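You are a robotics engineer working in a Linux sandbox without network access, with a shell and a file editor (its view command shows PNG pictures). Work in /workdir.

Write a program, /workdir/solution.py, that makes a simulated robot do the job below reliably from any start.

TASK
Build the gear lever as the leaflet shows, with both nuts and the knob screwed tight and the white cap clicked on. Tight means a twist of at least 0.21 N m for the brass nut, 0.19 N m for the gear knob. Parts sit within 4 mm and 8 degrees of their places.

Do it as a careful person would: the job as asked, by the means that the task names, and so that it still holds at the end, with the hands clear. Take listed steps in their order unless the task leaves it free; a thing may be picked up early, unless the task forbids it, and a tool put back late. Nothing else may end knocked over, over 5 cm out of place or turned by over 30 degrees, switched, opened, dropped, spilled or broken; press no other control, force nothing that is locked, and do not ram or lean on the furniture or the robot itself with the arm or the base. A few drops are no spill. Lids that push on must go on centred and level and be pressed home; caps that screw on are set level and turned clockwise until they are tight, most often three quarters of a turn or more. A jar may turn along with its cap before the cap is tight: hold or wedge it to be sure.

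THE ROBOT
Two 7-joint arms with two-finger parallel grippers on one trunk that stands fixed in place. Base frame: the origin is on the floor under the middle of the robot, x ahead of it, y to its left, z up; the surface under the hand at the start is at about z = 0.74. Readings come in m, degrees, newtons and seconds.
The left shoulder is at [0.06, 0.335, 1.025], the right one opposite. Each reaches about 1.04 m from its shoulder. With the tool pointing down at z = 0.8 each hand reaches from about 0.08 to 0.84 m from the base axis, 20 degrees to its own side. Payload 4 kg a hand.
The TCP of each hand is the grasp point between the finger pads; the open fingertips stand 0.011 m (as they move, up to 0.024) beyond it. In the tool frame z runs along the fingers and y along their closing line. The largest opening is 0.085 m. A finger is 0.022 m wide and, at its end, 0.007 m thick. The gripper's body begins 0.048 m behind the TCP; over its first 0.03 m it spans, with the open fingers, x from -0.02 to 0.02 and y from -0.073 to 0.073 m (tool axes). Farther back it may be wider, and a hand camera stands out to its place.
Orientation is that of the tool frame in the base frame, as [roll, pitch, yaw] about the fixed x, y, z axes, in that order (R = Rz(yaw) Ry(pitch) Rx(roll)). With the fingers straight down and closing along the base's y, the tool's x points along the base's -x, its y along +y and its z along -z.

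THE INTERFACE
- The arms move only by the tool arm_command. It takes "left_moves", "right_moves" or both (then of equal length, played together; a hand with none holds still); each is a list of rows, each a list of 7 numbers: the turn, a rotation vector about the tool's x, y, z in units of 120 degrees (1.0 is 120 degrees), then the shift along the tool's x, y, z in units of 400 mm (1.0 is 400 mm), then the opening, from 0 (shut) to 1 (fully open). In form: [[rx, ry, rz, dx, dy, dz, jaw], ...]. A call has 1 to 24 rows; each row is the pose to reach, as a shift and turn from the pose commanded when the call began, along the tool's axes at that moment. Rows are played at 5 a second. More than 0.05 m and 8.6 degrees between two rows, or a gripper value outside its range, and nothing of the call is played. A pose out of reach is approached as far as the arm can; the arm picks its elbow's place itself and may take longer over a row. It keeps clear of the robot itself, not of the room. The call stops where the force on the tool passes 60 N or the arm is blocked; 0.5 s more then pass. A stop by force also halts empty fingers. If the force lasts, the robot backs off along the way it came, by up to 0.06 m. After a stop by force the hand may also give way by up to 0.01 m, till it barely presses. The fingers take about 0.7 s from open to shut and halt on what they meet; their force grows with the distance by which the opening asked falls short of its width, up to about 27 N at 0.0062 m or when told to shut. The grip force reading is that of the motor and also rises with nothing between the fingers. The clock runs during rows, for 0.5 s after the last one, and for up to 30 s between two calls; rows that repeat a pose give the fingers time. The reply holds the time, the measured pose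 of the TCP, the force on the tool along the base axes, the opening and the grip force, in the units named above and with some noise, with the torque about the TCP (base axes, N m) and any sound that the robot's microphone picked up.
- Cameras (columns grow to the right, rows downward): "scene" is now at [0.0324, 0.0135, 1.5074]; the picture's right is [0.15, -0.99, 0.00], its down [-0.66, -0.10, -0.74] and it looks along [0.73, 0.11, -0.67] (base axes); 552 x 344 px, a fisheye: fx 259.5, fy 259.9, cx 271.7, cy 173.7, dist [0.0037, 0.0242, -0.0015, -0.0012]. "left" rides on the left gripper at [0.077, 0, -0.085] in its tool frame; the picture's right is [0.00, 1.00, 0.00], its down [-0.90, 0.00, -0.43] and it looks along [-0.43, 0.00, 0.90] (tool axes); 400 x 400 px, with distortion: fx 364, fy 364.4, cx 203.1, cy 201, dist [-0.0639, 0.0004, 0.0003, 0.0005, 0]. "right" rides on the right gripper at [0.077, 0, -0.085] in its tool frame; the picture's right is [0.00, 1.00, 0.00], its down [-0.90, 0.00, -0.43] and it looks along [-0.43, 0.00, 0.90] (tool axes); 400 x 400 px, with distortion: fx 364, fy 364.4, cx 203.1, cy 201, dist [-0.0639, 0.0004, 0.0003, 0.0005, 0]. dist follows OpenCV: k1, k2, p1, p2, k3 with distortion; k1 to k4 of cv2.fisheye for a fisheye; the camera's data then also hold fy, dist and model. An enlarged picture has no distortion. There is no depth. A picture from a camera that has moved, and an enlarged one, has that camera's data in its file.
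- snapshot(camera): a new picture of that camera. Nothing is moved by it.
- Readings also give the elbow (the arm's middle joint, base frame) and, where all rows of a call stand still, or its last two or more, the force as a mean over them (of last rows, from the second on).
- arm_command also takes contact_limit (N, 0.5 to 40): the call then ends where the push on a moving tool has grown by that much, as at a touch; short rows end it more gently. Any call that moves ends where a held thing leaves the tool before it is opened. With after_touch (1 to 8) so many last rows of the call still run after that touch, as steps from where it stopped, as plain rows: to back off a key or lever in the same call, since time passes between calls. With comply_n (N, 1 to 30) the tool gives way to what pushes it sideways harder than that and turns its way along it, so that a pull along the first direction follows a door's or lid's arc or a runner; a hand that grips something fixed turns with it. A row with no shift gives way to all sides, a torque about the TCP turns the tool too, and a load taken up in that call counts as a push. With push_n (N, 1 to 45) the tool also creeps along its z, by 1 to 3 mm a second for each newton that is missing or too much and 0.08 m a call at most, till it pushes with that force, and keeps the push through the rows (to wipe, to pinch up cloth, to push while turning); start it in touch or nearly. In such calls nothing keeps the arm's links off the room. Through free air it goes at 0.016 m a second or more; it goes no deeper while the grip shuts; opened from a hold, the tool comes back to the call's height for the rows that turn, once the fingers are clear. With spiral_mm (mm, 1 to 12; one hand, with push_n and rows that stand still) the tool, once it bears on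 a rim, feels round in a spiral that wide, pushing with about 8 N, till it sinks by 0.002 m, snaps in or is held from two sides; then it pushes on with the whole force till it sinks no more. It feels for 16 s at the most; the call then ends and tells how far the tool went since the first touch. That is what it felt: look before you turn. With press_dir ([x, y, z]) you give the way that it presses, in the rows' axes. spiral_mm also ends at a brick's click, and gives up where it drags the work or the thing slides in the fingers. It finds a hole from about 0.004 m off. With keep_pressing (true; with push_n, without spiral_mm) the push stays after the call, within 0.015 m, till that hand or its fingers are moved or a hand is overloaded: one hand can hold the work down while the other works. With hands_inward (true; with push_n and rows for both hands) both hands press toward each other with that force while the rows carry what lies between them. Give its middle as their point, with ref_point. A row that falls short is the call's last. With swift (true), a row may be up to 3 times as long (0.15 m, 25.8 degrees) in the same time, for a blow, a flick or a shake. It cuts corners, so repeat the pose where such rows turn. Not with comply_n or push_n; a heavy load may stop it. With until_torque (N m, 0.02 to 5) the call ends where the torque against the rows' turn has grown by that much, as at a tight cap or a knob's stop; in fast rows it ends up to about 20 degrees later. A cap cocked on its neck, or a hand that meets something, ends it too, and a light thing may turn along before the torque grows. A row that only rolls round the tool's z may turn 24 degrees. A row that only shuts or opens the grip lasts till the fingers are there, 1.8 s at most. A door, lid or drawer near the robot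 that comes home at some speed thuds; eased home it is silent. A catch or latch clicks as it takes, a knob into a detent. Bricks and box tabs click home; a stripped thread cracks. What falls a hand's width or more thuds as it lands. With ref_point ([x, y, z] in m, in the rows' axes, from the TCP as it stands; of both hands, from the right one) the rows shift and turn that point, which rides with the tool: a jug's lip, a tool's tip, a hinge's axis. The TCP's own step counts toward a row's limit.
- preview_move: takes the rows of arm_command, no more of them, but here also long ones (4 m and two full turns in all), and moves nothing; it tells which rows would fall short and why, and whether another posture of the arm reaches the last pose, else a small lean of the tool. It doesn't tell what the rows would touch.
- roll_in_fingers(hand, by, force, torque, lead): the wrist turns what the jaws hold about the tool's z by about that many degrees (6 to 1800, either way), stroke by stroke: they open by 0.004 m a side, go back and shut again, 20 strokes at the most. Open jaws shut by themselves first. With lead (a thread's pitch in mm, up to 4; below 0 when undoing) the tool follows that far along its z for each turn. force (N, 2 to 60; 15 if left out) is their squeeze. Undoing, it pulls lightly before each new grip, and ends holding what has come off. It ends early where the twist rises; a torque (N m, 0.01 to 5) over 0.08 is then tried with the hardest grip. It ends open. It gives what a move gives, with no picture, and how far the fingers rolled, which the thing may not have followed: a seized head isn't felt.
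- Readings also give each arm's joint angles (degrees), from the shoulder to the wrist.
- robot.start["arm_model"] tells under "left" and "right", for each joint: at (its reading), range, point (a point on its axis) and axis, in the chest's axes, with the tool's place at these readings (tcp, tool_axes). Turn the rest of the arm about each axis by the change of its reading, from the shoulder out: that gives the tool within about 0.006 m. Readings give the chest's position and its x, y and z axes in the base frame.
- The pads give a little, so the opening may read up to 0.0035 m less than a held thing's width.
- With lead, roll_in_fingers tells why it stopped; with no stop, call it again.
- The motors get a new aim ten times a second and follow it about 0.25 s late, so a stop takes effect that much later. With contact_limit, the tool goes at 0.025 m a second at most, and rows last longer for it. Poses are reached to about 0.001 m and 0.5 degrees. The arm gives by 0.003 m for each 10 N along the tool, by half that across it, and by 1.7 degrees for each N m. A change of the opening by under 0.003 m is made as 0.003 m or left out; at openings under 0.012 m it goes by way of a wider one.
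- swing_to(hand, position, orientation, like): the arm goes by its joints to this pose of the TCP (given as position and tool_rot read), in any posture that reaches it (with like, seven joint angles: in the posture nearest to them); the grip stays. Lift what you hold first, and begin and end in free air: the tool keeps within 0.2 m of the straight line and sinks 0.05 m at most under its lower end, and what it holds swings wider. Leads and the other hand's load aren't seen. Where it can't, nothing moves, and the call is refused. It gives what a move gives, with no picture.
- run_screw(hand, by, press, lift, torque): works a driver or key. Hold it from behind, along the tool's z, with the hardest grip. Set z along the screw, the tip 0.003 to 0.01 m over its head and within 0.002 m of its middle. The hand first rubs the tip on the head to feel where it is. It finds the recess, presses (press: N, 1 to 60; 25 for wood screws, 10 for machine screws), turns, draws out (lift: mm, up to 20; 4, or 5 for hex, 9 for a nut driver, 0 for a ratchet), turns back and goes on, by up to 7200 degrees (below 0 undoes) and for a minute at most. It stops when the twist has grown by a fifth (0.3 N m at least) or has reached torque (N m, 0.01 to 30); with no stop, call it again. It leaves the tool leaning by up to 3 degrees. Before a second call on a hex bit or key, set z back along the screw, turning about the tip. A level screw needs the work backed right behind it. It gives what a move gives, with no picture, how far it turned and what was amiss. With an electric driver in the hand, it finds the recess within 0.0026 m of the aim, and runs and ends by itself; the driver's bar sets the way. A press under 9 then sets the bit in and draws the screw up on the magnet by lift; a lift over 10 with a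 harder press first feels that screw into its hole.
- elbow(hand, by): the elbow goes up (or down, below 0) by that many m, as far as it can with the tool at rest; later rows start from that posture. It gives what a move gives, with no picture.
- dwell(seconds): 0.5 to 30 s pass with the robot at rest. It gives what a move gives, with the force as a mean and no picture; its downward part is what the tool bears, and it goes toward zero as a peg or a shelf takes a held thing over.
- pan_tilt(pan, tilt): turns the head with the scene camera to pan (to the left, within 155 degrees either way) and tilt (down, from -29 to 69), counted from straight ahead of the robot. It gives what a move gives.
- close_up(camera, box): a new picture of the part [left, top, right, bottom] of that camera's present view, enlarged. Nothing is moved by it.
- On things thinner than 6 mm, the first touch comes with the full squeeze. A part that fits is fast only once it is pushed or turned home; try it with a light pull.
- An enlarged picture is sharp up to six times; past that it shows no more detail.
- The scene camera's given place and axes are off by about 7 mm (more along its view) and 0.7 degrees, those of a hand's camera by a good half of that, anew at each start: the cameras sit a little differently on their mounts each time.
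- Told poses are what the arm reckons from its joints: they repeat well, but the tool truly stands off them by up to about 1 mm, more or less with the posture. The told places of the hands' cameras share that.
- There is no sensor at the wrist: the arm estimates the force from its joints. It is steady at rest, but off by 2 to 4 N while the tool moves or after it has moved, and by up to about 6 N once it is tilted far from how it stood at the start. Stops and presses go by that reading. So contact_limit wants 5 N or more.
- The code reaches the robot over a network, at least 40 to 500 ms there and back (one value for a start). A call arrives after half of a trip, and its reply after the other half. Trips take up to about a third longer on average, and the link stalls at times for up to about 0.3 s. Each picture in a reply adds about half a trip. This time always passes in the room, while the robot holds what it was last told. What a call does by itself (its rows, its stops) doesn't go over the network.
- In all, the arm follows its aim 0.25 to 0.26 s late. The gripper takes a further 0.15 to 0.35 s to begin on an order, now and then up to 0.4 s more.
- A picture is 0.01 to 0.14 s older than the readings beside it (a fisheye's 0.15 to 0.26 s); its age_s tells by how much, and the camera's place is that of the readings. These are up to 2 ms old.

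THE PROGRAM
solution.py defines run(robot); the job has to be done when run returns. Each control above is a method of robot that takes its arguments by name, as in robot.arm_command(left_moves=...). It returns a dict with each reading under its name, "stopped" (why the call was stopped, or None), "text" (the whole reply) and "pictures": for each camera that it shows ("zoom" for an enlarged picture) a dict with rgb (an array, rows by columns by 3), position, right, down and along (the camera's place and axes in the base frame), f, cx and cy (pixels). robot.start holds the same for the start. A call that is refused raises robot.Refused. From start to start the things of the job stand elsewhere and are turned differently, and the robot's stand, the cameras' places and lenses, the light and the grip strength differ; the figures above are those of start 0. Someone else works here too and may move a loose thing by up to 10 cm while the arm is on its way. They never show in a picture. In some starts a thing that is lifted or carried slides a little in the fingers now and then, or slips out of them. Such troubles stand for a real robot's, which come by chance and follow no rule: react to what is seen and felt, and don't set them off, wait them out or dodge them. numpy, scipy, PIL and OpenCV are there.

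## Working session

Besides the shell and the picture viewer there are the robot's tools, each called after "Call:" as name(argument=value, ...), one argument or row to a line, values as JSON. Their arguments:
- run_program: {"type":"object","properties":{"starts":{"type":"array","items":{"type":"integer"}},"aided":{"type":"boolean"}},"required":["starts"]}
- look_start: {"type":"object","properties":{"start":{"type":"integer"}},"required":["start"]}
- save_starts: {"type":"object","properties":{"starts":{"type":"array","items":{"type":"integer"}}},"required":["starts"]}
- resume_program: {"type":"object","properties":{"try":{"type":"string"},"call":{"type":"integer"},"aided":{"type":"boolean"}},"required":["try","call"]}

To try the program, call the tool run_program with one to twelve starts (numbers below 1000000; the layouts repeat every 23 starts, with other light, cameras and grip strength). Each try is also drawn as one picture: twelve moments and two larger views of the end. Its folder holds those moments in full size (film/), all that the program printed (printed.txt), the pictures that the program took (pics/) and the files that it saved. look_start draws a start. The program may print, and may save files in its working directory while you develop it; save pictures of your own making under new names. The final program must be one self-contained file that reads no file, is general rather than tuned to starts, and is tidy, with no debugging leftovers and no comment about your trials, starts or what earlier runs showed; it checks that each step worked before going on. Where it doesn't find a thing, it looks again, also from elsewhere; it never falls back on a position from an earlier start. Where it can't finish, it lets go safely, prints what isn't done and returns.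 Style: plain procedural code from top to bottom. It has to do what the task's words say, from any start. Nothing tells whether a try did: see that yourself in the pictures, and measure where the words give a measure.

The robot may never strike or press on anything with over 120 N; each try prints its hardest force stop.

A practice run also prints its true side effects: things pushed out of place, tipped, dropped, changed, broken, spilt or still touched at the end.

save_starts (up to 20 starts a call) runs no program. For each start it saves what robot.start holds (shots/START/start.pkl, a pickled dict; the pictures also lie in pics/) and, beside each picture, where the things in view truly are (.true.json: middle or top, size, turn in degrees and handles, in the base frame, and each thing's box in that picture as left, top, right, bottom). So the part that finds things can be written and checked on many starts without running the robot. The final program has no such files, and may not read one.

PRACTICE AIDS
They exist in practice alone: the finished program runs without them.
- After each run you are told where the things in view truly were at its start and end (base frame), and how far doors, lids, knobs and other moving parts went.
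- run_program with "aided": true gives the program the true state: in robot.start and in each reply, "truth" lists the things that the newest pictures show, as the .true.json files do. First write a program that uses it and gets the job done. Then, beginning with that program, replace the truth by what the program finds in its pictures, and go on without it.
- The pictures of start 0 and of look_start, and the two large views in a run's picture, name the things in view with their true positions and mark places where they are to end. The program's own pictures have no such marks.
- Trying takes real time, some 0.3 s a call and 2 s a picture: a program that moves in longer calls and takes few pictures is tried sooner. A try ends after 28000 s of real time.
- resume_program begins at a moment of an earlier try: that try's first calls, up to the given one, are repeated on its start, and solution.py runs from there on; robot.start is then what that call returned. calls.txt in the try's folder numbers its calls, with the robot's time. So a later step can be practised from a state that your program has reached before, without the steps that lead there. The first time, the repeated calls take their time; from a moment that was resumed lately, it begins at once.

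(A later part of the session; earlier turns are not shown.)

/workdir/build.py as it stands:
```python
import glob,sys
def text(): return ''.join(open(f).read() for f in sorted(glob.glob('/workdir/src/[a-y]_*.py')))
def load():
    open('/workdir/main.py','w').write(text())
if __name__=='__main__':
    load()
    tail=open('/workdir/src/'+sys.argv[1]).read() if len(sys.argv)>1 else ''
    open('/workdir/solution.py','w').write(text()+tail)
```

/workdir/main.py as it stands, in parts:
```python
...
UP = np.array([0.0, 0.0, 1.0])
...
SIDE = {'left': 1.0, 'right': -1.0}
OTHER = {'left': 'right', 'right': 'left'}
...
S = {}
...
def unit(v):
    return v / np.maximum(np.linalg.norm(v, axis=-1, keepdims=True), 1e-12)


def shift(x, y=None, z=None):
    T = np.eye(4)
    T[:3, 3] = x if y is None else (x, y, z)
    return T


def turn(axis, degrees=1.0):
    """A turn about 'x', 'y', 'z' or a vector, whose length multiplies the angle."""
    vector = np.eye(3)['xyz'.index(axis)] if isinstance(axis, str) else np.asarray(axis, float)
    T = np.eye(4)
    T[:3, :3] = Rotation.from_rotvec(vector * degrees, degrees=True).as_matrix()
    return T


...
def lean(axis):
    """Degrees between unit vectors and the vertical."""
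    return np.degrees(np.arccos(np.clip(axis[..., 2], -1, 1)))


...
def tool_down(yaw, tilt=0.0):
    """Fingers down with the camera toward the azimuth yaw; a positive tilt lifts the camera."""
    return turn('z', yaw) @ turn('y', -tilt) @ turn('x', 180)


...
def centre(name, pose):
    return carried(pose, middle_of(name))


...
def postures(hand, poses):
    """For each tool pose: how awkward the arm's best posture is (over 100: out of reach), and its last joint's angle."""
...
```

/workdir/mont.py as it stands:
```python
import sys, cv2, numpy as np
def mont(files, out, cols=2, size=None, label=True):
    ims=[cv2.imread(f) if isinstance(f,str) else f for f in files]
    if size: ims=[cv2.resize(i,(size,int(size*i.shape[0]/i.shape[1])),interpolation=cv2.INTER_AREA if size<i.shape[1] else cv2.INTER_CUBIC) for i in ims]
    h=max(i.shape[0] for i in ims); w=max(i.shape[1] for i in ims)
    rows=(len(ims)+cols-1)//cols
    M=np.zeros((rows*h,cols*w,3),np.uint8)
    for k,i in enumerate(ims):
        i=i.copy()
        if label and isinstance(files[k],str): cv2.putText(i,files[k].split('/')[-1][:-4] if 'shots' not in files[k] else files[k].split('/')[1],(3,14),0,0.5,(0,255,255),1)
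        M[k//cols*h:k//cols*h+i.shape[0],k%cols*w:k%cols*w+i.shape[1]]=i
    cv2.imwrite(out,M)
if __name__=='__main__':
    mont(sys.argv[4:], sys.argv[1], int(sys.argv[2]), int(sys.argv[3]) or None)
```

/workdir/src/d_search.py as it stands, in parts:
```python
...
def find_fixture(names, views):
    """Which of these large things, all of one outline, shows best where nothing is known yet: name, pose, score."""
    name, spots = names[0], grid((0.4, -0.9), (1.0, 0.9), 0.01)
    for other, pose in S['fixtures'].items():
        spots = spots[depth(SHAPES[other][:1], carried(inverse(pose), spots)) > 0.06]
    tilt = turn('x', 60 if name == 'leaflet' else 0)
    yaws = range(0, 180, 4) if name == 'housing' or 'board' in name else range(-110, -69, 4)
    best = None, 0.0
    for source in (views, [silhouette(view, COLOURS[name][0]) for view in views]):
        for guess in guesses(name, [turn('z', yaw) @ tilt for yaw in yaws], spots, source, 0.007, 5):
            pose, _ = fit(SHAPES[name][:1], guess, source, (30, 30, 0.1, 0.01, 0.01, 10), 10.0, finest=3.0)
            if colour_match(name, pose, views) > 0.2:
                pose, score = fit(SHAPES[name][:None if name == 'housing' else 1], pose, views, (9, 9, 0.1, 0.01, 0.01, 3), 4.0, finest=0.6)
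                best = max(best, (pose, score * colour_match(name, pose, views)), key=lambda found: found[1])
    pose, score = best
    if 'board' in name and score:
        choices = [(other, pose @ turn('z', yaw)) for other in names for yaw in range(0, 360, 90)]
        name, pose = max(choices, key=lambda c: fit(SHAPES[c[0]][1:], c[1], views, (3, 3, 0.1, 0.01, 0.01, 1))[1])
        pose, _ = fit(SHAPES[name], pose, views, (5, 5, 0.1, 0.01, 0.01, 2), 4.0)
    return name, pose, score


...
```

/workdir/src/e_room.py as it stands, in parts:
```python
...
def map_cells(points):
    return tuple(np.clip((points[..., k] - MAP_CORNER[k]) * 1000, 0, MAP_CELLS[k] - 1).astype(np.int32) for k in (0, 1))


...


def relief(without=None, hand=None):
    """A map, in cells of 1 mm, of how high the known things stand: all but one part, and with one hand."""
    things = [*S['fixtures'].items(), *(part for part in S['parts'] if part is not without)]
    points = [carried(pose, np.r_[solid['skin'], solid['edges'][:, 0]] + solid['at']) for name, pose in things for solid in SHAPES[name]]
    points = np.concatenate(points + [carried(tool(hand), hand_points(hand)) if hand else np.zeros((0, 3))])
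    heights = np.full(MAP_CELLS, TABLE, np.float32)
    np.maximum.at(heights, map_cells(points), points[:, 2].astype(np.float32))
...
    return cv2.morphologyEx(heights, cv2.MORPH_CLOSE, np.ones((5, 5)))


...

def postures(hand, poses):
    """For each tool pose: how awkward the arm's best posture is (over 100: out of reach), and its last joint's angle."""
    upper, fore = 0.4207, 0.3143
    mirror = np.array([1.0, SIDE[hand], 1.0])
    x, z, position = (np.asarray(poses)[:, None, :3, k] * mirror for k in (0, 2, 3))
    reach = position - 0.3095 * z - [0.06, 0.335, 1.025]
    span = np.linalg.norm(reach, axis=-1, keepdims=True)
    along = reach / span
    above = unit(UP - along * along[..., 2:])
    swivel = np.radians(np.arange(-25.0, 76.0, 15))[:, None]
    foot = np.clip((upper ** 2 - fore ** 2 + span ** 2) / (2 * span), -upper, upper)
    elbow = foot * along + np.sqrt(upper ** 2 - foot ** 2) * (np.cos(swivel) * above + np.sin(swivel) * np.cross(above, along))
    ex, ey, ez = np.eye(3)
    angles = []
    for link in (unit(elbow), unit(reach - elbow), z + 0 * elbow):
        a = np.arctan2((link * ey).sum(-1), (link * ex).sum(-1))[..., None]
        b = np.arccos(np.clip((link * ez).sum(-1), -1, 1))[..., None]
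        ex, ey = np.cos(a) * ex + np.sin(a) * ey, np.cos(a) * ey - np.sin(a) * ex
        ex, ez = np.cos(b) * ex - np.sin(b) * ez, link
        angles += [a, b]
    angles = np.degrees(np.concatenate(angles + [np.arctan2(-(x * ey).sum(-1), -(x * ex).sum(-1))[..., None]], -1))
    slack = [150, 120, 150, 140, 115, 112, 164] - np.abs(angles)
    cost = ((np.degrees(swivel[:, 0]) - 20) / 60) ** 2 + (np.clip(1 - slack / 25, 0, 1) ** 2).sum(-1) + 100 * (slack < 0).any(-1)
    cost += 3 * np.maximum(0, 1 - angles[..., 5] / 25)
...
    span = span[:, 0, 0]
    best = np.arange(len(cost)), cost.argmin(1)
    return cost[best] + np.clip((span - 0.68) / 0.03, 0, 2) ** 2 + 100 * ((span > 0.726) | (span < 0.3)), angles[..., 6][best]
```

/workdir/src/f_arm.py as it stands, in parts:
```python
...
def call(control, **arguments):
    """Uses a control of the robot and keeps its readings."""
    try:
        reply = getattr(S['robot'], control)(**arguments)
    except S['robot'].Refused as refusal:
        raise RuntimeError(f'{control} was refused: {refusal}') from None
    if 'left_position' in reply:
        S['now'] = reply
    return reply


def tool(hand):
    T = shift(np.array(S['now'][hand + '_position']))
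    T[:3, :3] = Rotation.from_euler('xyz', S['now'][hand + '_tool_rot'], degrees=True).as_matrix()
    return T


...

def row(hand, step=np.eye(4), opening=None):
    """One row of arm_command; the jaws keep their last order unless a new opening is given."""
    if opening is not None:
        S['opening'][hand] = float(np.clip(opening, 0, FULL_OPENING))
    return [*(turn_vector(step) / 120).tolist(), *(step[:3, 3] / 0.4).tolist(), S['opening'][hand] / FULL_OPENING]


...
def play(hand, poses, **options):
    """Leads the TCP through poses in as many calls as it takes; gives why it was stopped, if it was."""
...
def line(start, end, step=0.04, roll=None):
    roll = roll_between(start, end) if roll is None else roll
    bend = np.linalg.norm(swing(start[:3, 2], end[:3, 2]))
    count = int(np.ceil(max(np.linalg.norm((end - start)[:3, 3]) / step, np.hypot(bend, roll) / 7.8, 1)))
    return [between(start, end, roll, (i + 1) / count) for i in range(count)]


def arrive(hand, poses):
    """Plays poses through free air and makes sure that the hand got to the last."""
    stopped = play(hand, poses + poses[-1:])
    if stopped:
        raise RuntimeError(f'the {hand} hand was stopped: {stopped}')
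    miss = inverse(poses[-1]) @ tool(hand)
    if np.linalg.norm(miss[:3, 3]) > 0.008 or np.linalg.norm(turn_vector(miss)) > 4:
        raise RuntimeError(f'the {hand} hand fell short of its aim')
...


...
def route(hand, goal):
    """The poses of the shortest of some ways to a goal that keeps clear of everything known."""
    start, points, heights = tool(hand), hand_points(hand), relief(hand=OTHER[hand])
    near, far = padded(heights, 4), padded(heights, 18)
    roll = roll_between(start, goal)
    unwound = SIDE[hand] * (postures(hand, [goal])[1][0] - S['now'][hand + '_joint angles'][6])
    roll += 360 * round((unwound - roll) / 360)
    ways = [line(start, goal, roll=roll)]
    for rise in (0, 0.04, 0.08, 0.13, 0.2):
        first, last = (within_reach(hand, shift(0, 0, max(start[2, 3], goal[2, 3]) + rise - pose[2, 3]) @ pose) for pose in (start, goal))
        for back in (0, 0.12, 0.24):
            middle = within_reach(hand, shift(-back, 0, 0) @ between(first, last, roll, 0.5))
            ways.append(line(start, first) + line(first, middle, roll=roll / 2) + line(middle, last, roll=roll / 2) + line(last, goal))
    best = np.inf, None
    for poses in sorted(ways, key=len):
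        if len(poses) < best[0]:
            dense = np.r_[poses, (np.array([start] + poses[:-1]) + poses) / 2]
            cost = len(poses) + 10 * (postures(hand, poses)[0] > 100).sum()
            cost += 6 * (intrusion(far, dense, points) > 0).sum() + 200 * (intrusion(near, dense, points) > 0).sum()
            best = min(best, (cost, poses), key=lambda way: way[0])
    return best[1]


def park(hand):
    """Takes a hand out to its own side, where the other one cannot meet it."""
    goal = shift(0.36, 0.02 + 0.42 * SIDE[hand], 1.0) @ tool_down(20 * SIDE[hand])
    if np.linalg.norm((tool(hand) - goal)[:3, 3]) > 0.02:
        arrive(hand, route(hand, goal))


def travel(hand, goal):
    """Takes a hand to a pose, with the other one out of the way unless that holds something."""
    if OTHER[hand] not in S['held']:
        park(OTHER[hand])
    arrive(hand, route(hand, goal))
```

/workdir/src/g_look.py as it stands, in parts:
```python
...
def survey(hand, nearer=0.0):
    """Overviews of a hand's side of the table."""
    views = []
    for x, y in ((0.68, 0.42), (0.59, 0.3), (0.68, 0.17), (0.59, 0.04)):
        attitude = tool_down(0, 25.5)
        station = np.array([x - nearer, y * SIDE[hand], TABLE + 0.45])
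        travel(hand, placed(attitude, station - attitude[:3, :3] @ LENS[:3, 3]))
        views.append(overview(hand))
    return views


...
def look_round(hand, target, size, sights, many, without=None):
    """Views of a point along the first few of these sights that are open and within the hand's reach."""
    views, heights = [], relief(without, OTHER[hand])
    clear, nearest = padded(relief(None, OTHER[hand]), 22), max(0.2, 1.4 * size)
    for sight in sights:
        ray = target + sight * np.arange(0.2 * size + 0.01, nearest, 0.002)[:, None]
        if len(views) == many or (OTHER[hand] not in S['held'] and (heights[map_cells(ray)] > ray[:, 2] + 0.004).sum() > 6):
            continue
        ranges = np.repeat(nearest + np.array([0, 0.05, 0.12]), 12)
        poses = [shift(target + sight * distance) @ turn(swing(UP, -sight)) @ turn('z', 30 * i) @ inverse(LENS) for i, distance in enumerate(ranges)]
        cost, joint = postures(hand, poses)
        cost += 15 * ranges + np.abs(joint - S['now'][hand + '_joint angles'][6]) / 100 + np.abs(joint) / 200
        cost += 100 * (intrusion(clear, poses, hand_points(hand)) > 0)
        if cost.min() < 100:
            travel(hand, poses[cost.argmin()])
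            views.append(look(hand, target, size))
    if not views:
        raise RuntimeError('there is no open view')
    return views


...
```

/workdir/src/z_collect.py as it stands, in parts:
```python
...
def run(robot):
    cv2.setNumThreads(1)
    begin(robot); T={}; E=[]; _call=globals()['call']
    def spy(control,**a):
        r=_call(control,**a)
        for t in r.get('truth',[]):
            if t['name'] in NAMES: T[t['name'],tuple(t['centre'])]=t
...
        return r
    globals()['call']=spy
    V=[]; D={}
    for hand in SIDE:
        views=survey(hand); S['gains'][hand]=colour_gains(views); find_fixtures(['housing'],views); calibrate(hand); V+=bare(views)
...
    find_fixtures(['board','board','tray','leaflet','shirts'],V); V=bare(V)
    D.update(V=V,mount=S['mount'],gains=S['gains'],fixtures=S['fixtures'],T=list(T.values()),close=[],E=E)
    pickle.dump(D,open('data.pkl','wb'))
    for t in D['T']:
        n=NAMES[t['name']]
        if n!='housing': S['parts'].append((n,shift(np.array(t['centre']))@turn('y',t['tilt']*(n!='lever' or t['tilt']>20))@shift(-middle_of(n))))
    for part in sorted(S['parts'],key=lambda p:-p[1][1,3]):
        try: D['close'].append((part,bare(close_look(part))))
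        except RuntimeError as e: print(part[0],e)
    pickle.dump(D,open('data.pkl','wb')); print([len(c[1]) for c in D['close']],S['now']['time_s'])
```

Call:
resume_program(
  try="016_start3",
  call=143,
)

```text
start 3: the program ran to its end; ended at 262 s after 3 calls; force stops 0; side effects: none; picture: runs/017_start3/film.png
truly, at the start (base frame, m): lever housing middle [0.645, 0.041, 0.792], turned -159.0 degrees; gear lever middle [0.74, 0.369, 0.826], turned -85.0 degrees; cream ball seat middle [0.665, 0.381, 0.759], turned 74.0 degrees; blue ball seat middle [0.665, 0.174, 0.759], turned 28.0 degrees; rubber cushion middle [0.596, 0.351, 0.754], turned -85.0 degrees; cover plate middle [0.745, 0.271, 0.765], turned -4.0 degrees; cover spacer middle [0.652, 0.252, 0.768], turned 175.0 degrees; lever boot middle [0.577, -0.235, 0.766], turned 47.0 degrees; reverse collar middle [0.603, -0.32, 0.758], turned -125.0 degrees; collar spring middle [0.752, -0.325, 0.759], turned -3.0 degrees; brass nut middle [0.606, -0.12, 0.754], turned 0.0 degrees; brass nut middle [0.782, -0.222, 0.752], turned -29.0 degrees; gear knob middle [0.761, -0.099, 0.76], turned -85.0 degrees; gate cap middle [0.768, -0.281, 0.755], turned -141.0 degrees; second yellow parts board middle [0.658, -0.255, 0.751], turned -90.0 degrees; first yellow parts board middle [0.672, 0.283, 0.755], turned -85.0 degrees
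truly, at the end (base frame, m): lever housing middle [0.645, 0.041, 0.792], turned -159.0 degrees; gear lever middle [0.74, 0.369, 0.826], turned -85.0 degrees; cream ball seat middle [0.665, 0.381, 0.759], turned 74.0 degrees; blue ball seat middle [0.665, 0.174, 0.759], turned 28.0 degrees; rubber cushion middle [0.596, 0.351, 0.754], turned -85.0 degrees; cover plate middle [0.745, 0.271, 0.765], turned -4.0 degrees; cover spacer middle [0.652, 0.252, 0.768], turned 175.0 degrees; cover spacer middle [0.605, 0.424, 0.748], turned 3.0 degrees; lever boot middle [0.577, -0.235, 0.766], turned 47.0 degrees; reverse collar middle [0.603, -0.32, 0.758], turned -125.0 degrees; collar spring middle [0.752, -0.325, 0.759], turned -3.0 degrees; brass nut middle [0.606, -0.12, 0.754], turned 0.0 degrees; brass nut middle [0.782, -0.222, 0.752], turned -29.0 degrees; gear knob middle [0.761, -0.099, 0.76], turned -85.0 degrees; gate cap middle [0.768, -0.281, 0.755], turned -141.0 degrees; second yellow parts board middle [0.658, -0.255, 0.751], turned -90.0 degrees
{'right_position': [0.5409, -0.3978, 0.8599], 'right_tool_rot': [-140.3, -42.8, -8.3], 'right_contact_force': [0.9, 0.1, 0.8], 'right_torque': [-0.15, 0.13, -0.14], 'right_width': 0.0852, 'right_gripper_force': 0.2, 'right_joint angles': [-74.8, 58.9, -54.0, 118.8, -49.2, 15.2, 97.4], 'right_elbow': [0.1459, -0.677, 1.247], "right joints allow a turn about the tool's z of": [300.0, -190.0]}
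[0.253, -0.544, 1.3308] [-46.9, 43.4, -10.1, 119.9, -83.5, 48.6, 123.6] None 2.6999999999999886
```

View /tmp/s.png

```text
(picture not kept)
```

```bash
cd /workdir; python3 - <<'E'
s=open('src/e_room.py').read()
s=s.replace('''def relief(without''','''def right_wall():
    """The y of the wall that stands just beyond the shirts; till they are found, it is taken to be near."""
    return S['fixtures']['shirts'][1, 3] - 0.17 if 'shirts' in S['fixtures'] else -0.66


def relief(without''')
s=s.replace("""    return cv2.morphologyEx(heights, cv2.MORPH_CLOSE""","""    behind = S['fixtures']['leaflet'][0, 3] + 0.16 if 'leaflet' in S['fixtures'] else 0.95
    row, column = map_cells(np.array([behind, right_wall()]))
    heights[row:], heights[:, :column] = 2.0, 2.0
    return cv2.morphologyEx(heights, cv2.MORPH_CLOSE""")
s=s.replace("""    span = span[:, 0, 0]
""","""    to_wall = SIDE[hand] * (0.335 + elbow[:, 4, 1]) - right_wall()
    cost += (np.clip((0.15 - to_wall) / 0.04, 0, 3) ** 2 + 100 * (to_wall < 0.08))[:, None]
    span = span[:, 0, 0]
""")
open('src/e_room.py','w').write(s)
s=open('src/f_arm.py').read()
s=s.replace("shift(0.4, 0.52 * SIDE[hand], 1.0)","shift(0.36, 0.02 + 0.42 * SIDE[hand], 1.0)")
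s=s.replace("""        raise RuntimeError(f'the {hand} hand fell short of its aim')
""","""        raise RuntimeError(f'the {hand} hand fell short of its aim')
    if S['now'][hand + '_elbow'][1] < right_wall() + 0.1:
        call('elbow', hand=hand, by=0.06)
""")
open('src/f_arm.py','w').write(s)
s=open('src/g_look.py').read()
s=s.replace("((0.68, 0.46), (0.59, 0.32), (0.68, 0.18), (0.59, 0.04))","((0.68, 0.42), (0.59, 0.3), (0.68, 0.17), (0.59, 0.04))").replace("y * SIDE[hand] - 0.03","y * SIDE[hand]")
open('src/g_look.py','w').write(s)
s=open('src/z_collect.py').read()
s=s.replace("        return r\n","        if control in('arm_command','elbow'): E.append((control,{h:(tool(h),r[h+'_elbow'],r[h+'_joint angles']) for h in SIDE}))\n        return r\n").replace("T={};","T={}; E=[];").replace("close=[])","close=[],E=E)")
s=s.replace("        print(hand,(S['mount'][hand]*1000).round(1),S['fixtures']['housing'][:2,3].round(4),S['now']['time_s'])\n","        D[hand]=S['fixtures']['housing']\n")
open('src/z_collect.py','w').write(s)
E
python3 build.py z_collect.py
```

```text
(no output)
```

Call:
run_program(
  starts=[0,1,5,7,8,10],
  aided=true,
)

```text
start 0: the program ran to its end; ended at 272 s after 155 calls; force stops 0; side effects: none; picture: runs/018_start0/film.png
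truly, at the start (base frame, m): lever housing middle [0.644, -0.009, 0.792], turned -79.0 degrees; gear lever middle [0.592, 0.34, 0.762], turned 132.0 degrees; cream ball seat middle [0.543, 0.189, 0.759], turned -84.0 degrees; blue ball seat middle [0.535, 0.263, 0.759], turned -84.0 degrees; rubber cushion middle [0.527, 0.338, 0.754], turned -84.0 degrees; cover plate middle [0.677, 0.21, 0.766], turned -97.0 degrees; cover spacer middle [0.63, 0.354, 0.768], turned 50.0 degrees; cover spacer middle [0.693, 0.368, 0.768], turned 169.0 degrees; lever boot middle [0.636, -0.151, 0.766], turned 83.0 degrees; reverse collar middle [0.712, -0.314, 0.758], turned -172.0 degrees; collar spring middle [0.573, -0.189, 0.759], turned 138.0 degrees; brass nut middle [0.537, -0.297, 0.757], turned -144.0 degrees; brass nut middle [0.633, -0.255, 0.757], turned 77.0 degrees; gear knob middle [0.779, -0.2, 0.761], turned -86.0 degrees; gate cap middle [0.694, -0.262, 0.755], turned -62.0 degrees; second yellow parts board middle [0.608, -0.255, 0.751], turned -90.0 degrees
truly, at the end (base frame, m): lever housing middle [0.644, -0.009, 0.792], turned -79.0 degrees; gear lever middle [0.592, 0.34, 0.762], turned 132.0 degrees; cream ball seat middle [0.543, 0.189, 0.759], turned -84.0 degrees; blue ball seat middle [0.535, 0.263, 0.759], turned -84.0 degrees; rubber cushion middle [0.527, 0.338, 0.754], turned -84.0 degrees; cover plate middle [0.677, 0.21, 0.766], turned -97.0 degrees; cover spacer middle [0.63, 0.354, 0.768], turned 50.0 degrees; cover spacer middle [0.693, 0.368, 0.768], turned 169.0 degrees; lever boot middle [0.636, -0.151, 0.766], turned 83.0 degrees; reverse collar middle [0.712, -0.314, 0.758], turned -172.0 degrees; brass nut middle [0.537, -0.297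, 0.757], turned -144.0 degrees; brass nut middle [0.633, -0.255, 0.757], turned 77.0 degrees; gear knob middle [0.779, -0.2, 0.761], turned -86.0 degrees; gate cap middle [0.694, -0.262, 0.755], turned -62.0 degrees; second yellow parts board middle [0.608, -0.255, 0.751], turned -90.0 degrees; folded work t-shirt middle [0.637, -0.544, 0.769], turned -89.0 degrees
[3, 3, 3, 3, 3, 3, 3, 3, 3, 3, 3, 3, 3, 3] 271.9

start 1: the program ran to its end; ended at 239 s after 130 calls; force stops 0; side effects: none; picture: runs/018_start1/film.png
truly, at the start (base frame, m): lever housing middle [0.691, -0.127, 0.792], turned -31.0 degrees; gear lever middle [0.698, 0.217, 0.761], turned 125.0 degrees; cream ball seat middle [0.575, 0.017, 0.756], turned 20.0 degrees; blue ball seat middle [0.577, 0.146, 0.759], turned -101.0 degrees; rubber cushion middle [0.591, 0.22, 0.754], turned -101.0 degrees; cover plate middle [0.777, 0.159, 0.756], turned 97.0 degrees; cover spacer middle [0.623, 0.086, 0.768], turned 151.0 degrees; lever boot middle [0.705, -0.335, 0.766], turned -102.0 degrees; reverse collar middle [0.634, -0.408, 0.758], turned 154.0 degrees; collar spring middle [0.731, -0.275, 0.759], turned -155.0 degrees; brass nut middle [0.57, -0.4, 0.757], turned -140.0 degrees; brass nut middle [0.765, -0.338, 0.757], turned -27.0 degrees; gear knob middle [0.854, -0.471, 0.76], turned 3.0 degrees; gate cap middle [0.699, -0.444, 0.755], turned -100.0 degrees; blue work t-shirt middle [0.704, 0.457, 0.788], its own corners (two of the hem, then the upper outer ends) [[0.72, 0.481, 0.811], [0.614, 0.431, 0.745], [0.69, 0.474, 0.745], [0.768, 0.34, 0.745]], the middle of its top edge [0.719, 0.412, 0.75], 13% lying open; second yellow parts board middle [0.662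, -0.388, 0.751], turned -94.0 degrees
truly, at the end (base frame, m): lever housing middle [0.691, -0.127, 0.792], turned -31.0 degrees; gear lever middle [0.698, 0.217, 0.761], turned 125.0 degrees; cream ball seat middle [0.575, 0.017, 0.756], turned 20.0 degrees; blue ball seat middle [0.577, 0.146, 0.759], turned -101.0 degrees; rubber cushion middle [0.591, 0.22, 0.754], turned -101.0 degrees; cover plate middle [0.777, 0.159, 0.756], turned 97.0 degrees; cover spacer middle [0.623, 0.086, 0.768], turned 151.0 degrees; lever boot middle [0.705, -0.335, 0.766], turned -102.0 degrees; reverse collar middle [0.634, -0.408, 0.758], turned 154.0 degrees; brass nut middle [0.57, -0.4, 0.757], turned -140.0 degrees; gear knob middle [0.854, -0.471, 0.76], turned 3.0 degrees; gate cap middle [0.699, -0.444, 0.755], turned -100.0 degrees; second yellow parts board middle [0.662, -0.388, 0.751], turned -94.0 degrees; gear lever leaflet middle [0.925, -0.154, 0.873], turned -91.0 degrees; folded work t-shirt middle [0.704, -0.689, 0.749], turned -91.0 degrees; folded work t-shirt middle [0.687, -0.694, 0.769], turned -89.0 degrees
cap there is no open view
knob there is no open view
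[3, 3, 3, 3, 3, 3, 3, 3, 3, 3, 1, 1] 238.6

start 5: the program ran to its end; ended at 235 s after 127 calls; force stops 0; side effects: none; picture: runs/018_start5/film.png
truly, at the start (base frame, m): lever housing middle [0.634, 0.072, 0.792], turned -24.0 degrees; gear lever middle [0.718, 0.414, 0.826], turned -93.0 degrees; cream ball seat middle [0.566, 0.267, 0.759], turned -93.0 degrees; blue ball seat middle [0.638, 0.442, 0.759], turned -75.0 degrees; rubber cushion middle [0.573, 0.417, 0.754], turned -93.0 degrees; cover plate middle [0.708, 0.297, 0.766], turned -93.0 degrees; cover spacer middle [0.601, 0.36, 0.768], turned 49.0 degrees; cover spacer middle [0.645, 0.377, 0.768], turned -77.0 degrees; lever boot middle [0.64, -0.158, 0.766], turned -134.0 degrees; reverse collar middle [0.706, -0.212, 0.758], turned -7.0 degrees; brass nut middle [0.597, -0.086, 0.757], turned 61.0 degrees; gear knob middle [0.744, -0.103, 0.77], turned 42.0 degrees; first yellow parts board middle [0.64, 0.338, 0.755], turned -93.0 degrees; folded work t-shirt middle [0.687, -0.494, 0.769], turned -89.0 degrees; folded work t-shirt middle [0.704, -0.489, 0.749], turned -91.0 degrees
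truly, at the end (base frame, m): lever housing middle [0.634, 0.072, 0.792], turned -24.0 degrees; gear lever middle [0.718, 0.414, 0.826], turned -93.0 degrees; cream ball seat middle [0.566, 0.267, 0.759], turned -93.0 degrees; blue ball seat middle [0.638, 0.442, 0.759], turned -75.0 degrees; rubber cushion middle [0.573, 0.417, 0.754], turned -93.0 degrees; cover plate middle [0.708, 0.297, 0.766], turned -93.0 degrees; cover spacer middle [0.601, 0.36, 0.768], turned 49.0 degrees; cover spacer middle [0.645, 0.377, 0.768], turned -77.0 degrees; lever boot middle [0.64, -0.158, 0.766], turned -134.0 degrees; reverse collar middle [0.706, -0.212, 0.758], turned -7.0 degrees; brass nut middle [0.763, -0.169, 0.757], turned -153.0 degrees; brass nut middle [0.597, -0.086, 0.757], turned 61.0 degrees; gear knob middle [0.744, -0.103, 0.77], turned 42.0 degrees; gate cap middle [0.769, -0.248, 0.753], turned -82.0 degrees; second yellow parts board middle [0.652, -0.194, 0.751], turned -94.0 degrees; folded work t-shirt middle [0.704, -0.489, 0.749], turned -91.0 degrees
lever the left hand fell short of its aim
spacer the left hand fell short of its aim
spacer the left hand fell short of its aim
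plate the left hand fell short of its aim
cream seat the left hand fell short of its aim
[3, 3, 3, 3, 3, 3, 3, 3, 3] 235.1

start 7: the program ran to its end; ended at 207 s after 107 calls; force stops 0; side effects: none; picture: runs/018_start7/film.png
truly, at the start (base frame, m): lever housing middle [0.602, -0.124, 0.792], turned 103.0 degrees; gear lever middle [0.757, 0.282, 0.752], turned 31.0 degrees; cream ball seat middle [0.534, 0.061, 0.759], turned -92.0 degrees; blue ball seat middle [0.611, 0.229, 0.759], turned -16.0 degrees; rubber cushion middle [0.514, 0.233, 0.754], turned -77.0 degrees; cover plate middle [0.675, 0.094, 0.766], turned -92.0 degrees; cover spacer middle [0.622, 0.032, 0.768], turned -150.0 degrees; cover spacer middle [0.62, 0.094, 0.768], turned -144.0 degrees; lever boot middle [0.583, -0.29, 0.766], turned 85.0 degrees; reverse collar middle [0.581, -0.433, 0.758], turned -87.0 degrees; collar spring middle [0.691, -0.436, 0.759], turned -175.0 degrees; brass nut middle [0.704, -0.288, 0.757], turned -126.0 degrees; brass nut middle [0.54, -0.35, 0.757], turned 101.0 degrees; gear knob middle [0.686, -0.365, 0.77], turned -90.0 degrees; gate cap middle [0.643, -0.464, 0.755], turned -57.0 degrees; second yellow parts board middle [0.608, -0.405, 0.751], turned -90.0 degrees
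truly, at the end (base frame, m): lever housing middle [0.602, -0.124, 0.792], turned 103.0 degrees; cream ball seat middle [0.534, 0.061, 0.759], turned -92.0 degrees; blue ball seat middle [0.611, 0.229, 0.759], turned -16.0 degrees; rubber cushion middle [0.514, 0.233, 0.754], turned -77.0 degrees; cover plate middle [0.675, 0.094, 0.766], turned -92.0 degrees; cover spacer middle [0.622, 0.032, 0.768], turned -150.0 degrees; cover spacer middle [0.62, 0.094, 0.768], turned -144.0 degrees; lever boot middle [0.583, -0.29, 0.766], turned 85.0 degrees; reverse collar middle [0.581, -0.433, 0.758], turned -87.0 degrees; brass nut middle [0.54, -0.35, 0.757], turned 101.0 degrees; gear knob middle [0.686, -0.365, 0.77], turned -90.0 degrees; first yellow parts board middle [0.606, 0.134, 0.755], turned -92.0 degrees; gear lever leaflet middle [0.878, -0.004, 0.873], turned -93.0 degrees; second yellow parts board middle [0.608, -0.405, 0.751], turned -90.0 degrees; wash basket middle [0.648, 0.451, 0.76], turned -90.0 degrees; blue work t-shirt middle [0.654, 0.458, 0.788], its own corners (two of the hem, then the upper outer ends) [[0.67, 0.482, 0.81], [0.564, 0.432, 0.745], [0.64, 0.474, 0.745], [0.718, 0.34, 0.745]], the middle of its top edge [0.669, 0.412, 0.75], 13% lying open
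nut there is no open view
boot there is no open view
nut there is no open view
knob there is no open view
collar there is no open view
spring there is no open view
cap there is no open view
[3, 3, 3, 3, 3, 3, 3] 206.8

start 8: the program ran to its end; ended at 295 s after 154 calls; force stops 0; side effects: none; picture: runs/018_start8/film.png
truly, at the start (base frame, m): lever housing middle [0.644, 0.043, 0.792], turned -17.0 degrees; gear lever middle [0.697, 0.275, 0.764], turned 172.0 degrees; cream ball seat middle [0.573, 0.207, 0.759], turned -94.0 degrees; blue ball seat middle [0.578, 0.282, 0.759], turned -94.0 degrees; rubber cushion middle [0.664, 0.33, 0.754], turned 93.0 degrees; cover plate middle [0.708, 0.174, 0.762], turned 179.0 degrees; cover spacer middle [0.621, 0.328, 0.768], turned 81.0 degrees; cover spacer middle [0.637, 0.425, 0.748], turned 177.0 degrees; lever boot middle [0.616, -0.235, 0.766], turned -167.0 degrees; reverse collar middle [0.736, -0.15, 0.758], turned 89.0 degrees; collar spring middle [0.583, -0.33, 0.759], turned -90.0 degrees; brass nut middle [0.678, -0.125, 0.752], turned 93.0 degrees; brass nut middle [0.657, -0.332, 0.757], turned 176.0 degrees; gear knob middle [0.696, -0.258, 0.77], turned -45.0 degrees; gate cap middle [0.758, -0.328, 0.755], turned -92.0 degrees; second yellow parts board middle [0.658, -0.255, 0.751], turned -90.0 degrees
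truly, at the end (base frame, m): lever housing middle [0.644, 0.043, 0.792], turned -17.0 degrees; gear lever middle [0.697, 0.275, 0.764], turned 172.0 degrees; cream ball seat middle [0.573, 0.207, 0.759], turned -94.0 degrees; blue ball seat middle [0.578, 0.282, 0.759], turned -94.0 degrees; rubber cushion middle [0.664, 0.33, 0.754], turned 93.0 degrees; cover plate middle [0.708, 0.174, 0.762], turned 179.0 degrees; cover spacer middle [0.621, 0.328, 0.768], turned 81.0 degrees; cover spacer middle [0.637, 0.425, 0.748], turned 177.0 degrees; lever boot middle [0.616, -0.235, 0.766], turned -167.0 degrees; reverse collar middle [0.736, -0.15, 0.758], turned 89.0 degrees; collar spring middle [0.583, -0.33, 0.759], turned -90.0 degrees; brass nut middle [0.678, -0.125, 0.752], turned 93.0 degrees; brass nut middle [0.657, -0.332, 0.757], turned 176.0 degrees; gear knob middle [0.696, -0.258, 0.77], turned -45.0 degrees; gate cap middle [0.758, -0.328, 0.755], turned -92.0 degrees; second yellow parts board middle [0.658, -0.255, 0.751], turned -90.0 degrees
[3, 3, 3, 3, 3, 3, 3, 3, 3, 3, 3, 3, 3, 3] 294.4

start 10: the program ran to its end; ended at 337 s after 149 calls; force stops 0; side effects: none; picture: runs/018_start10/film.png
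truly, at the start (base frame, m): lever housing middle [0.609, -0.025, 0.792], turned -168.0 degrees; gear lever middle [0.606, 0.209, 0.762], turned 29.0 degrees; cream ball seat middle [0.536, 0.164, 0.759], turned -90.0 degrees; blue ball seat middle [0.727, 0.325, 0.756], turned -95.0 degrees; rubber cushion middle [0.538, 0.287, 0.754], turned 10.0 degrees; cover plate middle [0.676, 0.202, 0.766], turned -90.0 degrees; cover spacer middle [0.624, 0.257, 0.768], turned 59.0 degrees; cover spacer middle [0.732, 0.175, 0.758], turned -104.0 degrees; lever boot middle [0.619, -0.198, 0.766], turned -89.0 degrees; reverse collar middle [0.555, -0.178, 0.758], turned -76.0 degrees; collar spring middle [0.671, -0.211, 0.759], turned 101.0 degrees; brass nut middle [0.611, -0.337, 0.757], turned -57.0 degrees; brass nut middle [0.525, -0.298, 0.757], turned -28.0 degrees; gear knob middle [0.801, -0.2, 0.76], turned 112.0 degrees; gate cap middle [0.698, -0.304, 0.755], turned -28.0 degrees; first yellow parts board middle [0.606, 0.24, 0.755], turned -90.0 degrees
truly, at the end (base frame, m): lever housing middle [0.609, -0.025, 0.792], turned -168.0 degrees; gear lever middle [0.606, 0.209, 0.762], turned 29.0 degrees; cream ball seat middle [0.536, 0.164, 0.759], turned -90.0 degrees; blue ball seat middle [0.727, 0.325, 0.756], turned -95.0 degrees; rubber cushion middle [0.538, 0.287, 0.754], turned 10.0 degrees; cover plate middle [0.676, 0.202, 0.766], turned -90.0 degrees; cover spacer middle [0.624, 0.257, 0.768], turned 59.0 degrees; cover spacer middle [0.732, 0.175, 0.758], turned -104.0 degrees; lever boot middle [0.619, -0.198, 0.766], turned -89.0 degrees; reverse collar middle [0.555, -0.178, 0.758], turned -76.0 degrees; collar spring middle [0.671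, -0.211, 0.759], turned 101.0 degrees; brass nut middle [0.611, -0.337, 0.757], turned -57.0 degrees; brass nut middle [0.525, -0.298, 0.757], turned -28.0 degrees; gear knob middle [0.801, -0.2, 0.76], turned 112.0 degrees; gate cap middle [0.698, -0.304, 0.755], turned -28.0 degrees; second yellow parts board middle [0.616, -0.273, 0.751], turned -89.0 degrees
[3, 3, 3, 3, 3, 3, 3, 3, 3, 3, 3, 3, 3, 3] 336.1
```

```bash
cd /workdir; python3 - <<'E'
from dbg import *
np.set_printoptions(suppress=True,linewidth=200)
sw=[]
for s in (0,1,5,7,8,10):
    D=pickle.load(open(f'runs/018_start{s}/data.pkl','rb')); S['fixtures']=D['fixtures']
    print(s,{k[:4]:(v[:2,3]*1000).round().tolist() for k,v in D['fixtures'].items()},'L-R',((D['left']-D['right'])[:2,3]*1000).round(1),'minelbow',min(e[1]['right'][1][1] for e in D['E'][1:]),sum(e[0]=='elbow' for e in D['E']))
    for c,e in D['E']:
        for h in SIDE:
            T,el,q=e[h]; m=np.array([1,SIDE[h],1]); r=unit((T[:3,3]-0.3095*T[:3,2])*m-[0.06,0.335,1.025]); ab=unit(UP-r*r[2]); v=np.array(el)*m-[0.06,0.335,1.025]
            sw.append((s,h,np.degrees(np.arctan2(v@np.cross(ab,r),v@ab)),q))
    if s==5:
        for i,(c,e) in enumerate(D['E']):
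            if 22<i<48: T,el,q=e['left']; print('   ',i,T[:3,3].round(3),round(lean(-T[:3,2])),np.round(q).astype(int),[np.round(x[0],1) for x in postures('left',[T])],round(sw[-2*(len(D['E'])-i)][2]))
a=np.array([x[2] for x in sw]); print(np.percentile(a,[0,1,10,50,90,99,100]).round())
E
python3 -c "
import pickle; d=pickle.load(open('/workdir/shots/0/start.pkl','rb')); print([j['range'] for j in d['arm_model']['left']['joints']] if 'joints' in d['arm_model']['left'] else d['arm_model']['left'])"
```

```text
0 {'hous': [644.0, -9.0], 'firs': [606.0, 272.0], 'seco': [608.0, -255.0], 'tray': [649.0, 602.0], 'leaf': [789.0, 17.0], 'shir': [630.0, -546.0]} L-R [0.5 1. ] minelbow -0.649 2
1 {'hous': [693.0, -127.0], 'seco': [662.0, -388.0], 'firs': [645.0, 134.0], 'tray': [696.0, 451.0], 'leaf': [829.0, -200.0], 'shir': [1003.0, -217.0]} L-R [-3.2  1.5] minelbow -0.4589 1
5 {'hous': [633.0, 71.0], 'firs': [641.0, 338.0], 'seco': [652.0, -196.0], 'tray': [699.0, 653.0], 'leaf': [833.0, -29.0], 'shir': [680.0, -498.0]} L-R [1.  0.8] minelbow -0.5579 0
    23 [0.592 0.459 0.842] 30 [ -57   48  -54  111   72   21 -120] [np.float64(0.2), np.float64(13.6)] 38
    24 [0.6   0.414 0.843] 35 [ -20   42  -35  113   93   45 -135] [np.float64(0.0), np.float64(-135.6)] 24
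    25 [0.606 0.412 0.844] 26 [-31  44 -46 107  79  44   1] [np.float64(0.0), np.float64(4.6)] 31
    26 [0.552 0.428 0.839] 28 [-53  45 -56 120  92  29 146] [np.float64(0.2), np.float64(144.9)] 38
    27 [0.528 0.436 0.837] 31 [-48  35 -33 124 133   1 176] [np.float64(0.5), np.float64(37.3)] 19
    28 [0.571 0.438 0.846] 16 [  0  49  38  80 138 -74  16] [np.float64(0.2), np.float64(147.7)] -27
    29 [0.576 0.439 0.848] 18 [  0  53  40  74 137 -81   0] [np.float64(0.1), np.float64(145.1)] -31
    30 [0.541 0.387 0.839] 26 [ 42  41  59 122 107 -24 -44] [np.float64(0.0), np.float64(-7.2)] -36
    31 [0.65  0.469 0.959] 32 [  22   57   89   95   91  -85 -176] [np.float64(0.0), np.float64(-56.0)] -67
    32 [0.65  0.469 0.959] 32 [  22   57   89   96   91  -85 -176] [np.float64(0.0), np.float64(-55.6)] -67
    33 [0.65  0.469 0.959] 32 [  22   57   89   96   91  -85 -176] [np.float64(0.0), np.float64(-55.6)] -67
    34 [0.65  0.469 0.959] 32 [  22   57   89   96   91  -85 -176] [np.float64(0.0), np.float64(-55.6)] -67
    35 [0.65  0.469 0.959] 32 [  22   57   89   96   91  -85 -176] [np.float64(0.0), np.float64(-55.6)] -67
    36 [0.65  0.469 0.959] 32 [  22   57   89   96   91  -85 -176] [np.float64(0.0), np.float64(-55.6)] -67
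    37 [0.359 0.441 1.   ] 0 [  44   44  112  112  140  -88 -123] [np.float64(0.0), np.float64(-20.6)] -64
    38 [0.359 0.441 1.   ] 0 [  44   44  112  112  140  -88 -123] [np.float64(0.0), np.float64(-20.7)] -64
    39 [0.36  0.441 1.   ] 0 [  44   44  112  112  140  -88 -124] [np.float64(0.0), np.float64(-20.7)] -64
    40 [0.36  0.441 1.   ] 0 [  44   44  112  112  140  -88 -124] [np.float64(0.0), np.float64(-20.8)] -64
    41 [0.36  0.441 1.   ] 0 [  44   44  112  112  140  -88 -124] [np.float64(0.0), np.float64(-20.8)] -64
    42 [0.36 0.44 1.  ] 0 [  44   44  112  112  140  -88 -124] [np.float64(0.0), np.float64(-20.7)] -64
    43 [0.36  0.441 1.   ] 0 [  44   44  112  112  140  -88 -124] [np.float64(0.0), np.float64(-20.8)] -64
    44 [0.36  0.441 1.   ] 0 [  44   44  112  112  140  -88 -124] [np.float64(0.0), np.float64(-20.8)] -64
    45 [0.36  0.441 1.   ] 0 [  44   44  112  112  140  -88 -124] [np.float64(0.0), np.float64(-20.7)] -64
    46 [0.36  0.441 1.   ] 0 [  44   44  112  112  140  -88 -124] [np.float64(0.0), np.float64(-20.8)] -64
    47 [0.36  0.441 1.   ] 0 [  44   44  112  112  140  -88 -124] [np.float64(0.0), np.float64(-20.8)] -64
7 {'hous': [603.0, -125.0], 'seco': [608.0, -405.0], 'firs': [608.0, 134.0], 'tray': [649.0, 450.0], 'leaf': [784.0, -0.0], 'shir': [478.0, -96.0]} L-R [ 1.4 -0.7] minelbow -0.358 1
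8 {'hous': [644.0, 44.0], 'seco': [658.0, -253.0], 'firs': [648.0, 277.0], 'tray': [698.0, 599.0], 'leaf': [845.0, 21.0], 'shir': [679.0, -544.0]} L-R [ 0.1 -2. ] minelbow -0.659 3
10 {'hous': [608.0, -24.0], 'firs': [606.0, 240.0], 'seco': [615.0, -272.0], 'tray': [648.0, 550.0], 'leaf': [777.0, 79.0], 'shir': [628.0, -595.0]} L-R [-0.2 -1.5] minelbow -0.673 1
[-67. -64. -10.   4.  27.  58.  72.]
{'at': [-4.57, 18.79, -21.59, 84.9, 6.98, 77.61, 162.52], 'range': [[-175.0, 175.0], [-126.0, 126.0], [-175.0, 175.0], [2.0, 145.0], [-175.0, 175.0], [-117.0, 117.0], [-175.0, 175.0]], 'point': [[0.06, 0.33, -0.1284], [0.0596, 0.3354, 0.0], [0.1266, 0.3471, 0.1992], [0.1924, 0.3464, 0.3991], [0.3849, 0.2792, 0.3552], [0.4836, 0.248, 0.3325], [0.4836, 0.2479, 0.1651]], 'axis': [[0.0, 0.0, -1.0], [-0.0797, 0.9968, 0.0], [0.3211, 0.0257, 0.9467], [0.2732, 0.9546, -0.1186], [0.9318, -0.2932, -0.2141], [0.3002, 0.9539, 0.0002], [0.0004, 0.0001, -1.0]], 'slides': [False, False, False, False, False, False, False], 'tcp': [0.4836, 0.2479, 0.023], 'tool_axes': [[-1.0, -0.0002, -0.0004], [-0.0002, 1.0, 0.0001], [0.0004, 0.0001, -1.0]]}
```

```bash
cd /workdir; python3 - <<'E'
s=open('src/e_room.py').read()
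a=s.index('def right_wall'); b=s.index('def relief')
s=s[:a]+'''def right_wall():
    """The y of the wall beyond the shirts, which lie next to the right board; till that is found, it is taken to be near."""
    return min([pose[1, 3] for name, pose in S['fixtures'].items() if 'board' in name] + [-0.2]) - 0.46


'''+s[b:]
a=s.index('def postures')
s=s[:a]+'''def postures(hand, poses):
    """For each tool pose: how awkward it is for the arm (over 100: out of reach), and the arm's joint angles.

    The arm picks its elbow's place itself, so a pose has to suit it with the elbow in, up and out."""
    upper, fore = 0.4207, 0.3143
    mirror = np.array([1.0, SIDE[hand], 1.0])
    x, z, position = (np.asarray(poses)[:, None, :3, k] * mirror for k in (0, 2, 3))
    reach = position - 0.3095 * z - [0.06, 0.335, 1.025]
    span = np.linalg.norm(reach, axis=-1, keepdims=True)
    along = reach / span
    above = unit(UP - along * along[..., 2:])
    swivel = np.radians([[-10.0], [8.0], [30.0]])
    foot = np.clip((upper ** 2 - fore ** 2 + span ** 2) / (2 * span), -upper, upper)
    elbow = foot * along + np.sqrt(upper ** 2 - foot ** 2) * (np.cos(swivel) * above + np.sin(swivel) * np.cross(above, along))
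    ex, ey, ez = np.eye(3)
    angles = []
    for link in (unit(elbow), unit(reach - elbow), z + 0 * elbow):
        a = np.arctan2((link * ey).sum(-1), (link * ex).sum(-1))[..., None]
        b = np.arccos(np.clip((link * ez).sum(-1), -1, 1))[..., None]
        ex, ey = np.cos(a) * ex + np.sin(a) * ey, np.cos(a) * ey - np.sin(a) * ex
        ex, ez = np.cos(b) * ex - np.sin(b) * ez, link
        angles += [a, b]
    angles = np.degrees(np.concatenate(angles + [np.arctan2(-(x * ey).sum(-1), -(x * ex).sum(-1))[..., None]], -1))
    slack = ([150, 120, 150, 140, 140, 114, 162] - np.abs(angles[:, 1])).min(1)
    bend, span = angles[..., 5].min(1), span[:, 0, 0]
    to_wall = SIDE[hand] * (0.335 + elbow[:, 2, 1]) - right_wall()
    strain = np.array([1 - slack / 25, (35 - bend) / 12, (span - 0.68) / 0.03, (0.15 - to_wall) / 0.04])
    beyond = (slack < 0) | (bend < 16) | (span > 0.726) | (span < 0.3) | (to_wall < 0.08)
    return (np.clip(strain, 0, 2) ** 2).sum(0) + 100 * beyond, angles[:, 1] * [-1, 1, 1, 1, 1, 1, 1]
'''
open('src/e_room.py','w').write(s)
s=open('src/f_arm.py').read()
s=s.replace("postures(hand, [goal])[1][0] - S['now'][hand + '_joint angles'][6]","postures(hand, [goal])[1][0, 6] - joints(hand)[6]")
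s=s.replace("right_wall() + 0.1:","right_wall() + 0.12:")
s=s.replace("cost = len(poses) + 10 * (postures(hand, poses)[0] > 100).sum()","cost = len(poses) + np.minimum(postures(hand, poses)[0] / 3, 20).sum()")
s=s.replace('''def row(hand''','''def joints(hand):
    return np.array(S['now'][hand + '_joint angles'])


def row(hand''')
s=s.replace('''def park(hand):''','''def untangle(hand):
    """If the wrist has flipped over or the elbow has rolled aside, swings the arm to a plain posture over the free table."""
    angles = joints(hand)
    if angles[5] > 6 and abs(angles[2]) < 110 and abs(angles[4]) < 155:
        return
    pose = tool(hand)
    raised = shift(0, 0, max(0.0, 1.04 - pose[2, 3])) @ pose
    play(hand, line(pose, raised) + line(raised, shift(min(0.0, 0.5 - pose[0, 3]), 0, 0) @ raised))
    goal = shift(0.48, 0.25 * SIDE[hand], 1.04) @ tool_down(0)
    call('swing_to', hand=hand, position=goal[:3, 3].tolist(), orientation=[180.0, 0.0, 0.0], like=postures(hand, [goal])[1][0].tolist())


def park(hand):''')
s=s.replace("""> 0.02:
        arrive(hand, route(hand, goal))""","""> 0.02:
        untangle(hand)
        arrive(hand, route(hand, goal))""").replace("""        park(OTHER[hand])
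    arrive(""","""        park(OTHER[hand])
    untangle(hand)
    arrive(""")
s=s.replace("shift(0.36, 0.02 + 0.42 * SIDE[hand], 1.0)","shift(0.42, 0.03 + 0.43 * SIDE[hand], 1.02)")
open('src/f_arm.py','w').write(s)
s=open('src/g_look.py').read()
s=s.replace("""        cost, joint = postures(hand, poses)
        cost += 15 * ranges + np.abs(joint - S['now'][hand + '_joint angles'][6]) / 100 + np.abs(joint) / 200
""","""        cost, angles = postures(hand, poses)
        cost += 15 * ranges + np.abs(angles - joints(hand)).max(1) / 100 + np.abs(angles[:, 6]) / 200
""")
open('src/g_look.py','w').write(s)
s=open('src/d_search.py').read()
s=s.replace("""    tilt = turn('x', 60 if name == 'leaflet' else 0)
""","""    if name == 'shirts':
        spots = spots[spots[:, 1] < right_wall() + 0.22]
    tilt = turn('x', 60 if name == 'leaflet' else 0)
""")
open('src/d_search.py','w').write(s)
E
cat > /tmp/t6.py <<'E'
import sys; sys.path.insert(0,'/workdir')
from dbg import *
want=sys.argv[2].split(',') if len(sys.argv)>2 and sys.argv[2]!='all' else None
ims=[]
for f in sorted(glob.glob('/workdir/runs/01[68]_start*/data.pkl')):
    D=pickle.load(open(f,'rb')); S.update(mount=D['mount'],gains=D['gains'],fixtures=D['fixtures'])
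    for (n,p),V in D['close']:
        t=min(D['T'],key=lambda t:np.linalg.norm(centre(n,p)-t['centre']))
        if (want and n in want and (t['tilt']>0 or n=='lever')) : ims+=[cv2.resize(v['rgb'][:,:,::-1],(210,210),interpolation=cv2.INTER_AREA) for v in V][:3]
mont(ims,sys.argv[1],9)
E
python3 /tmp/t6.py /tmp/s.png lever,spacer,nut,knob,cap
```

```text
(no output)
```

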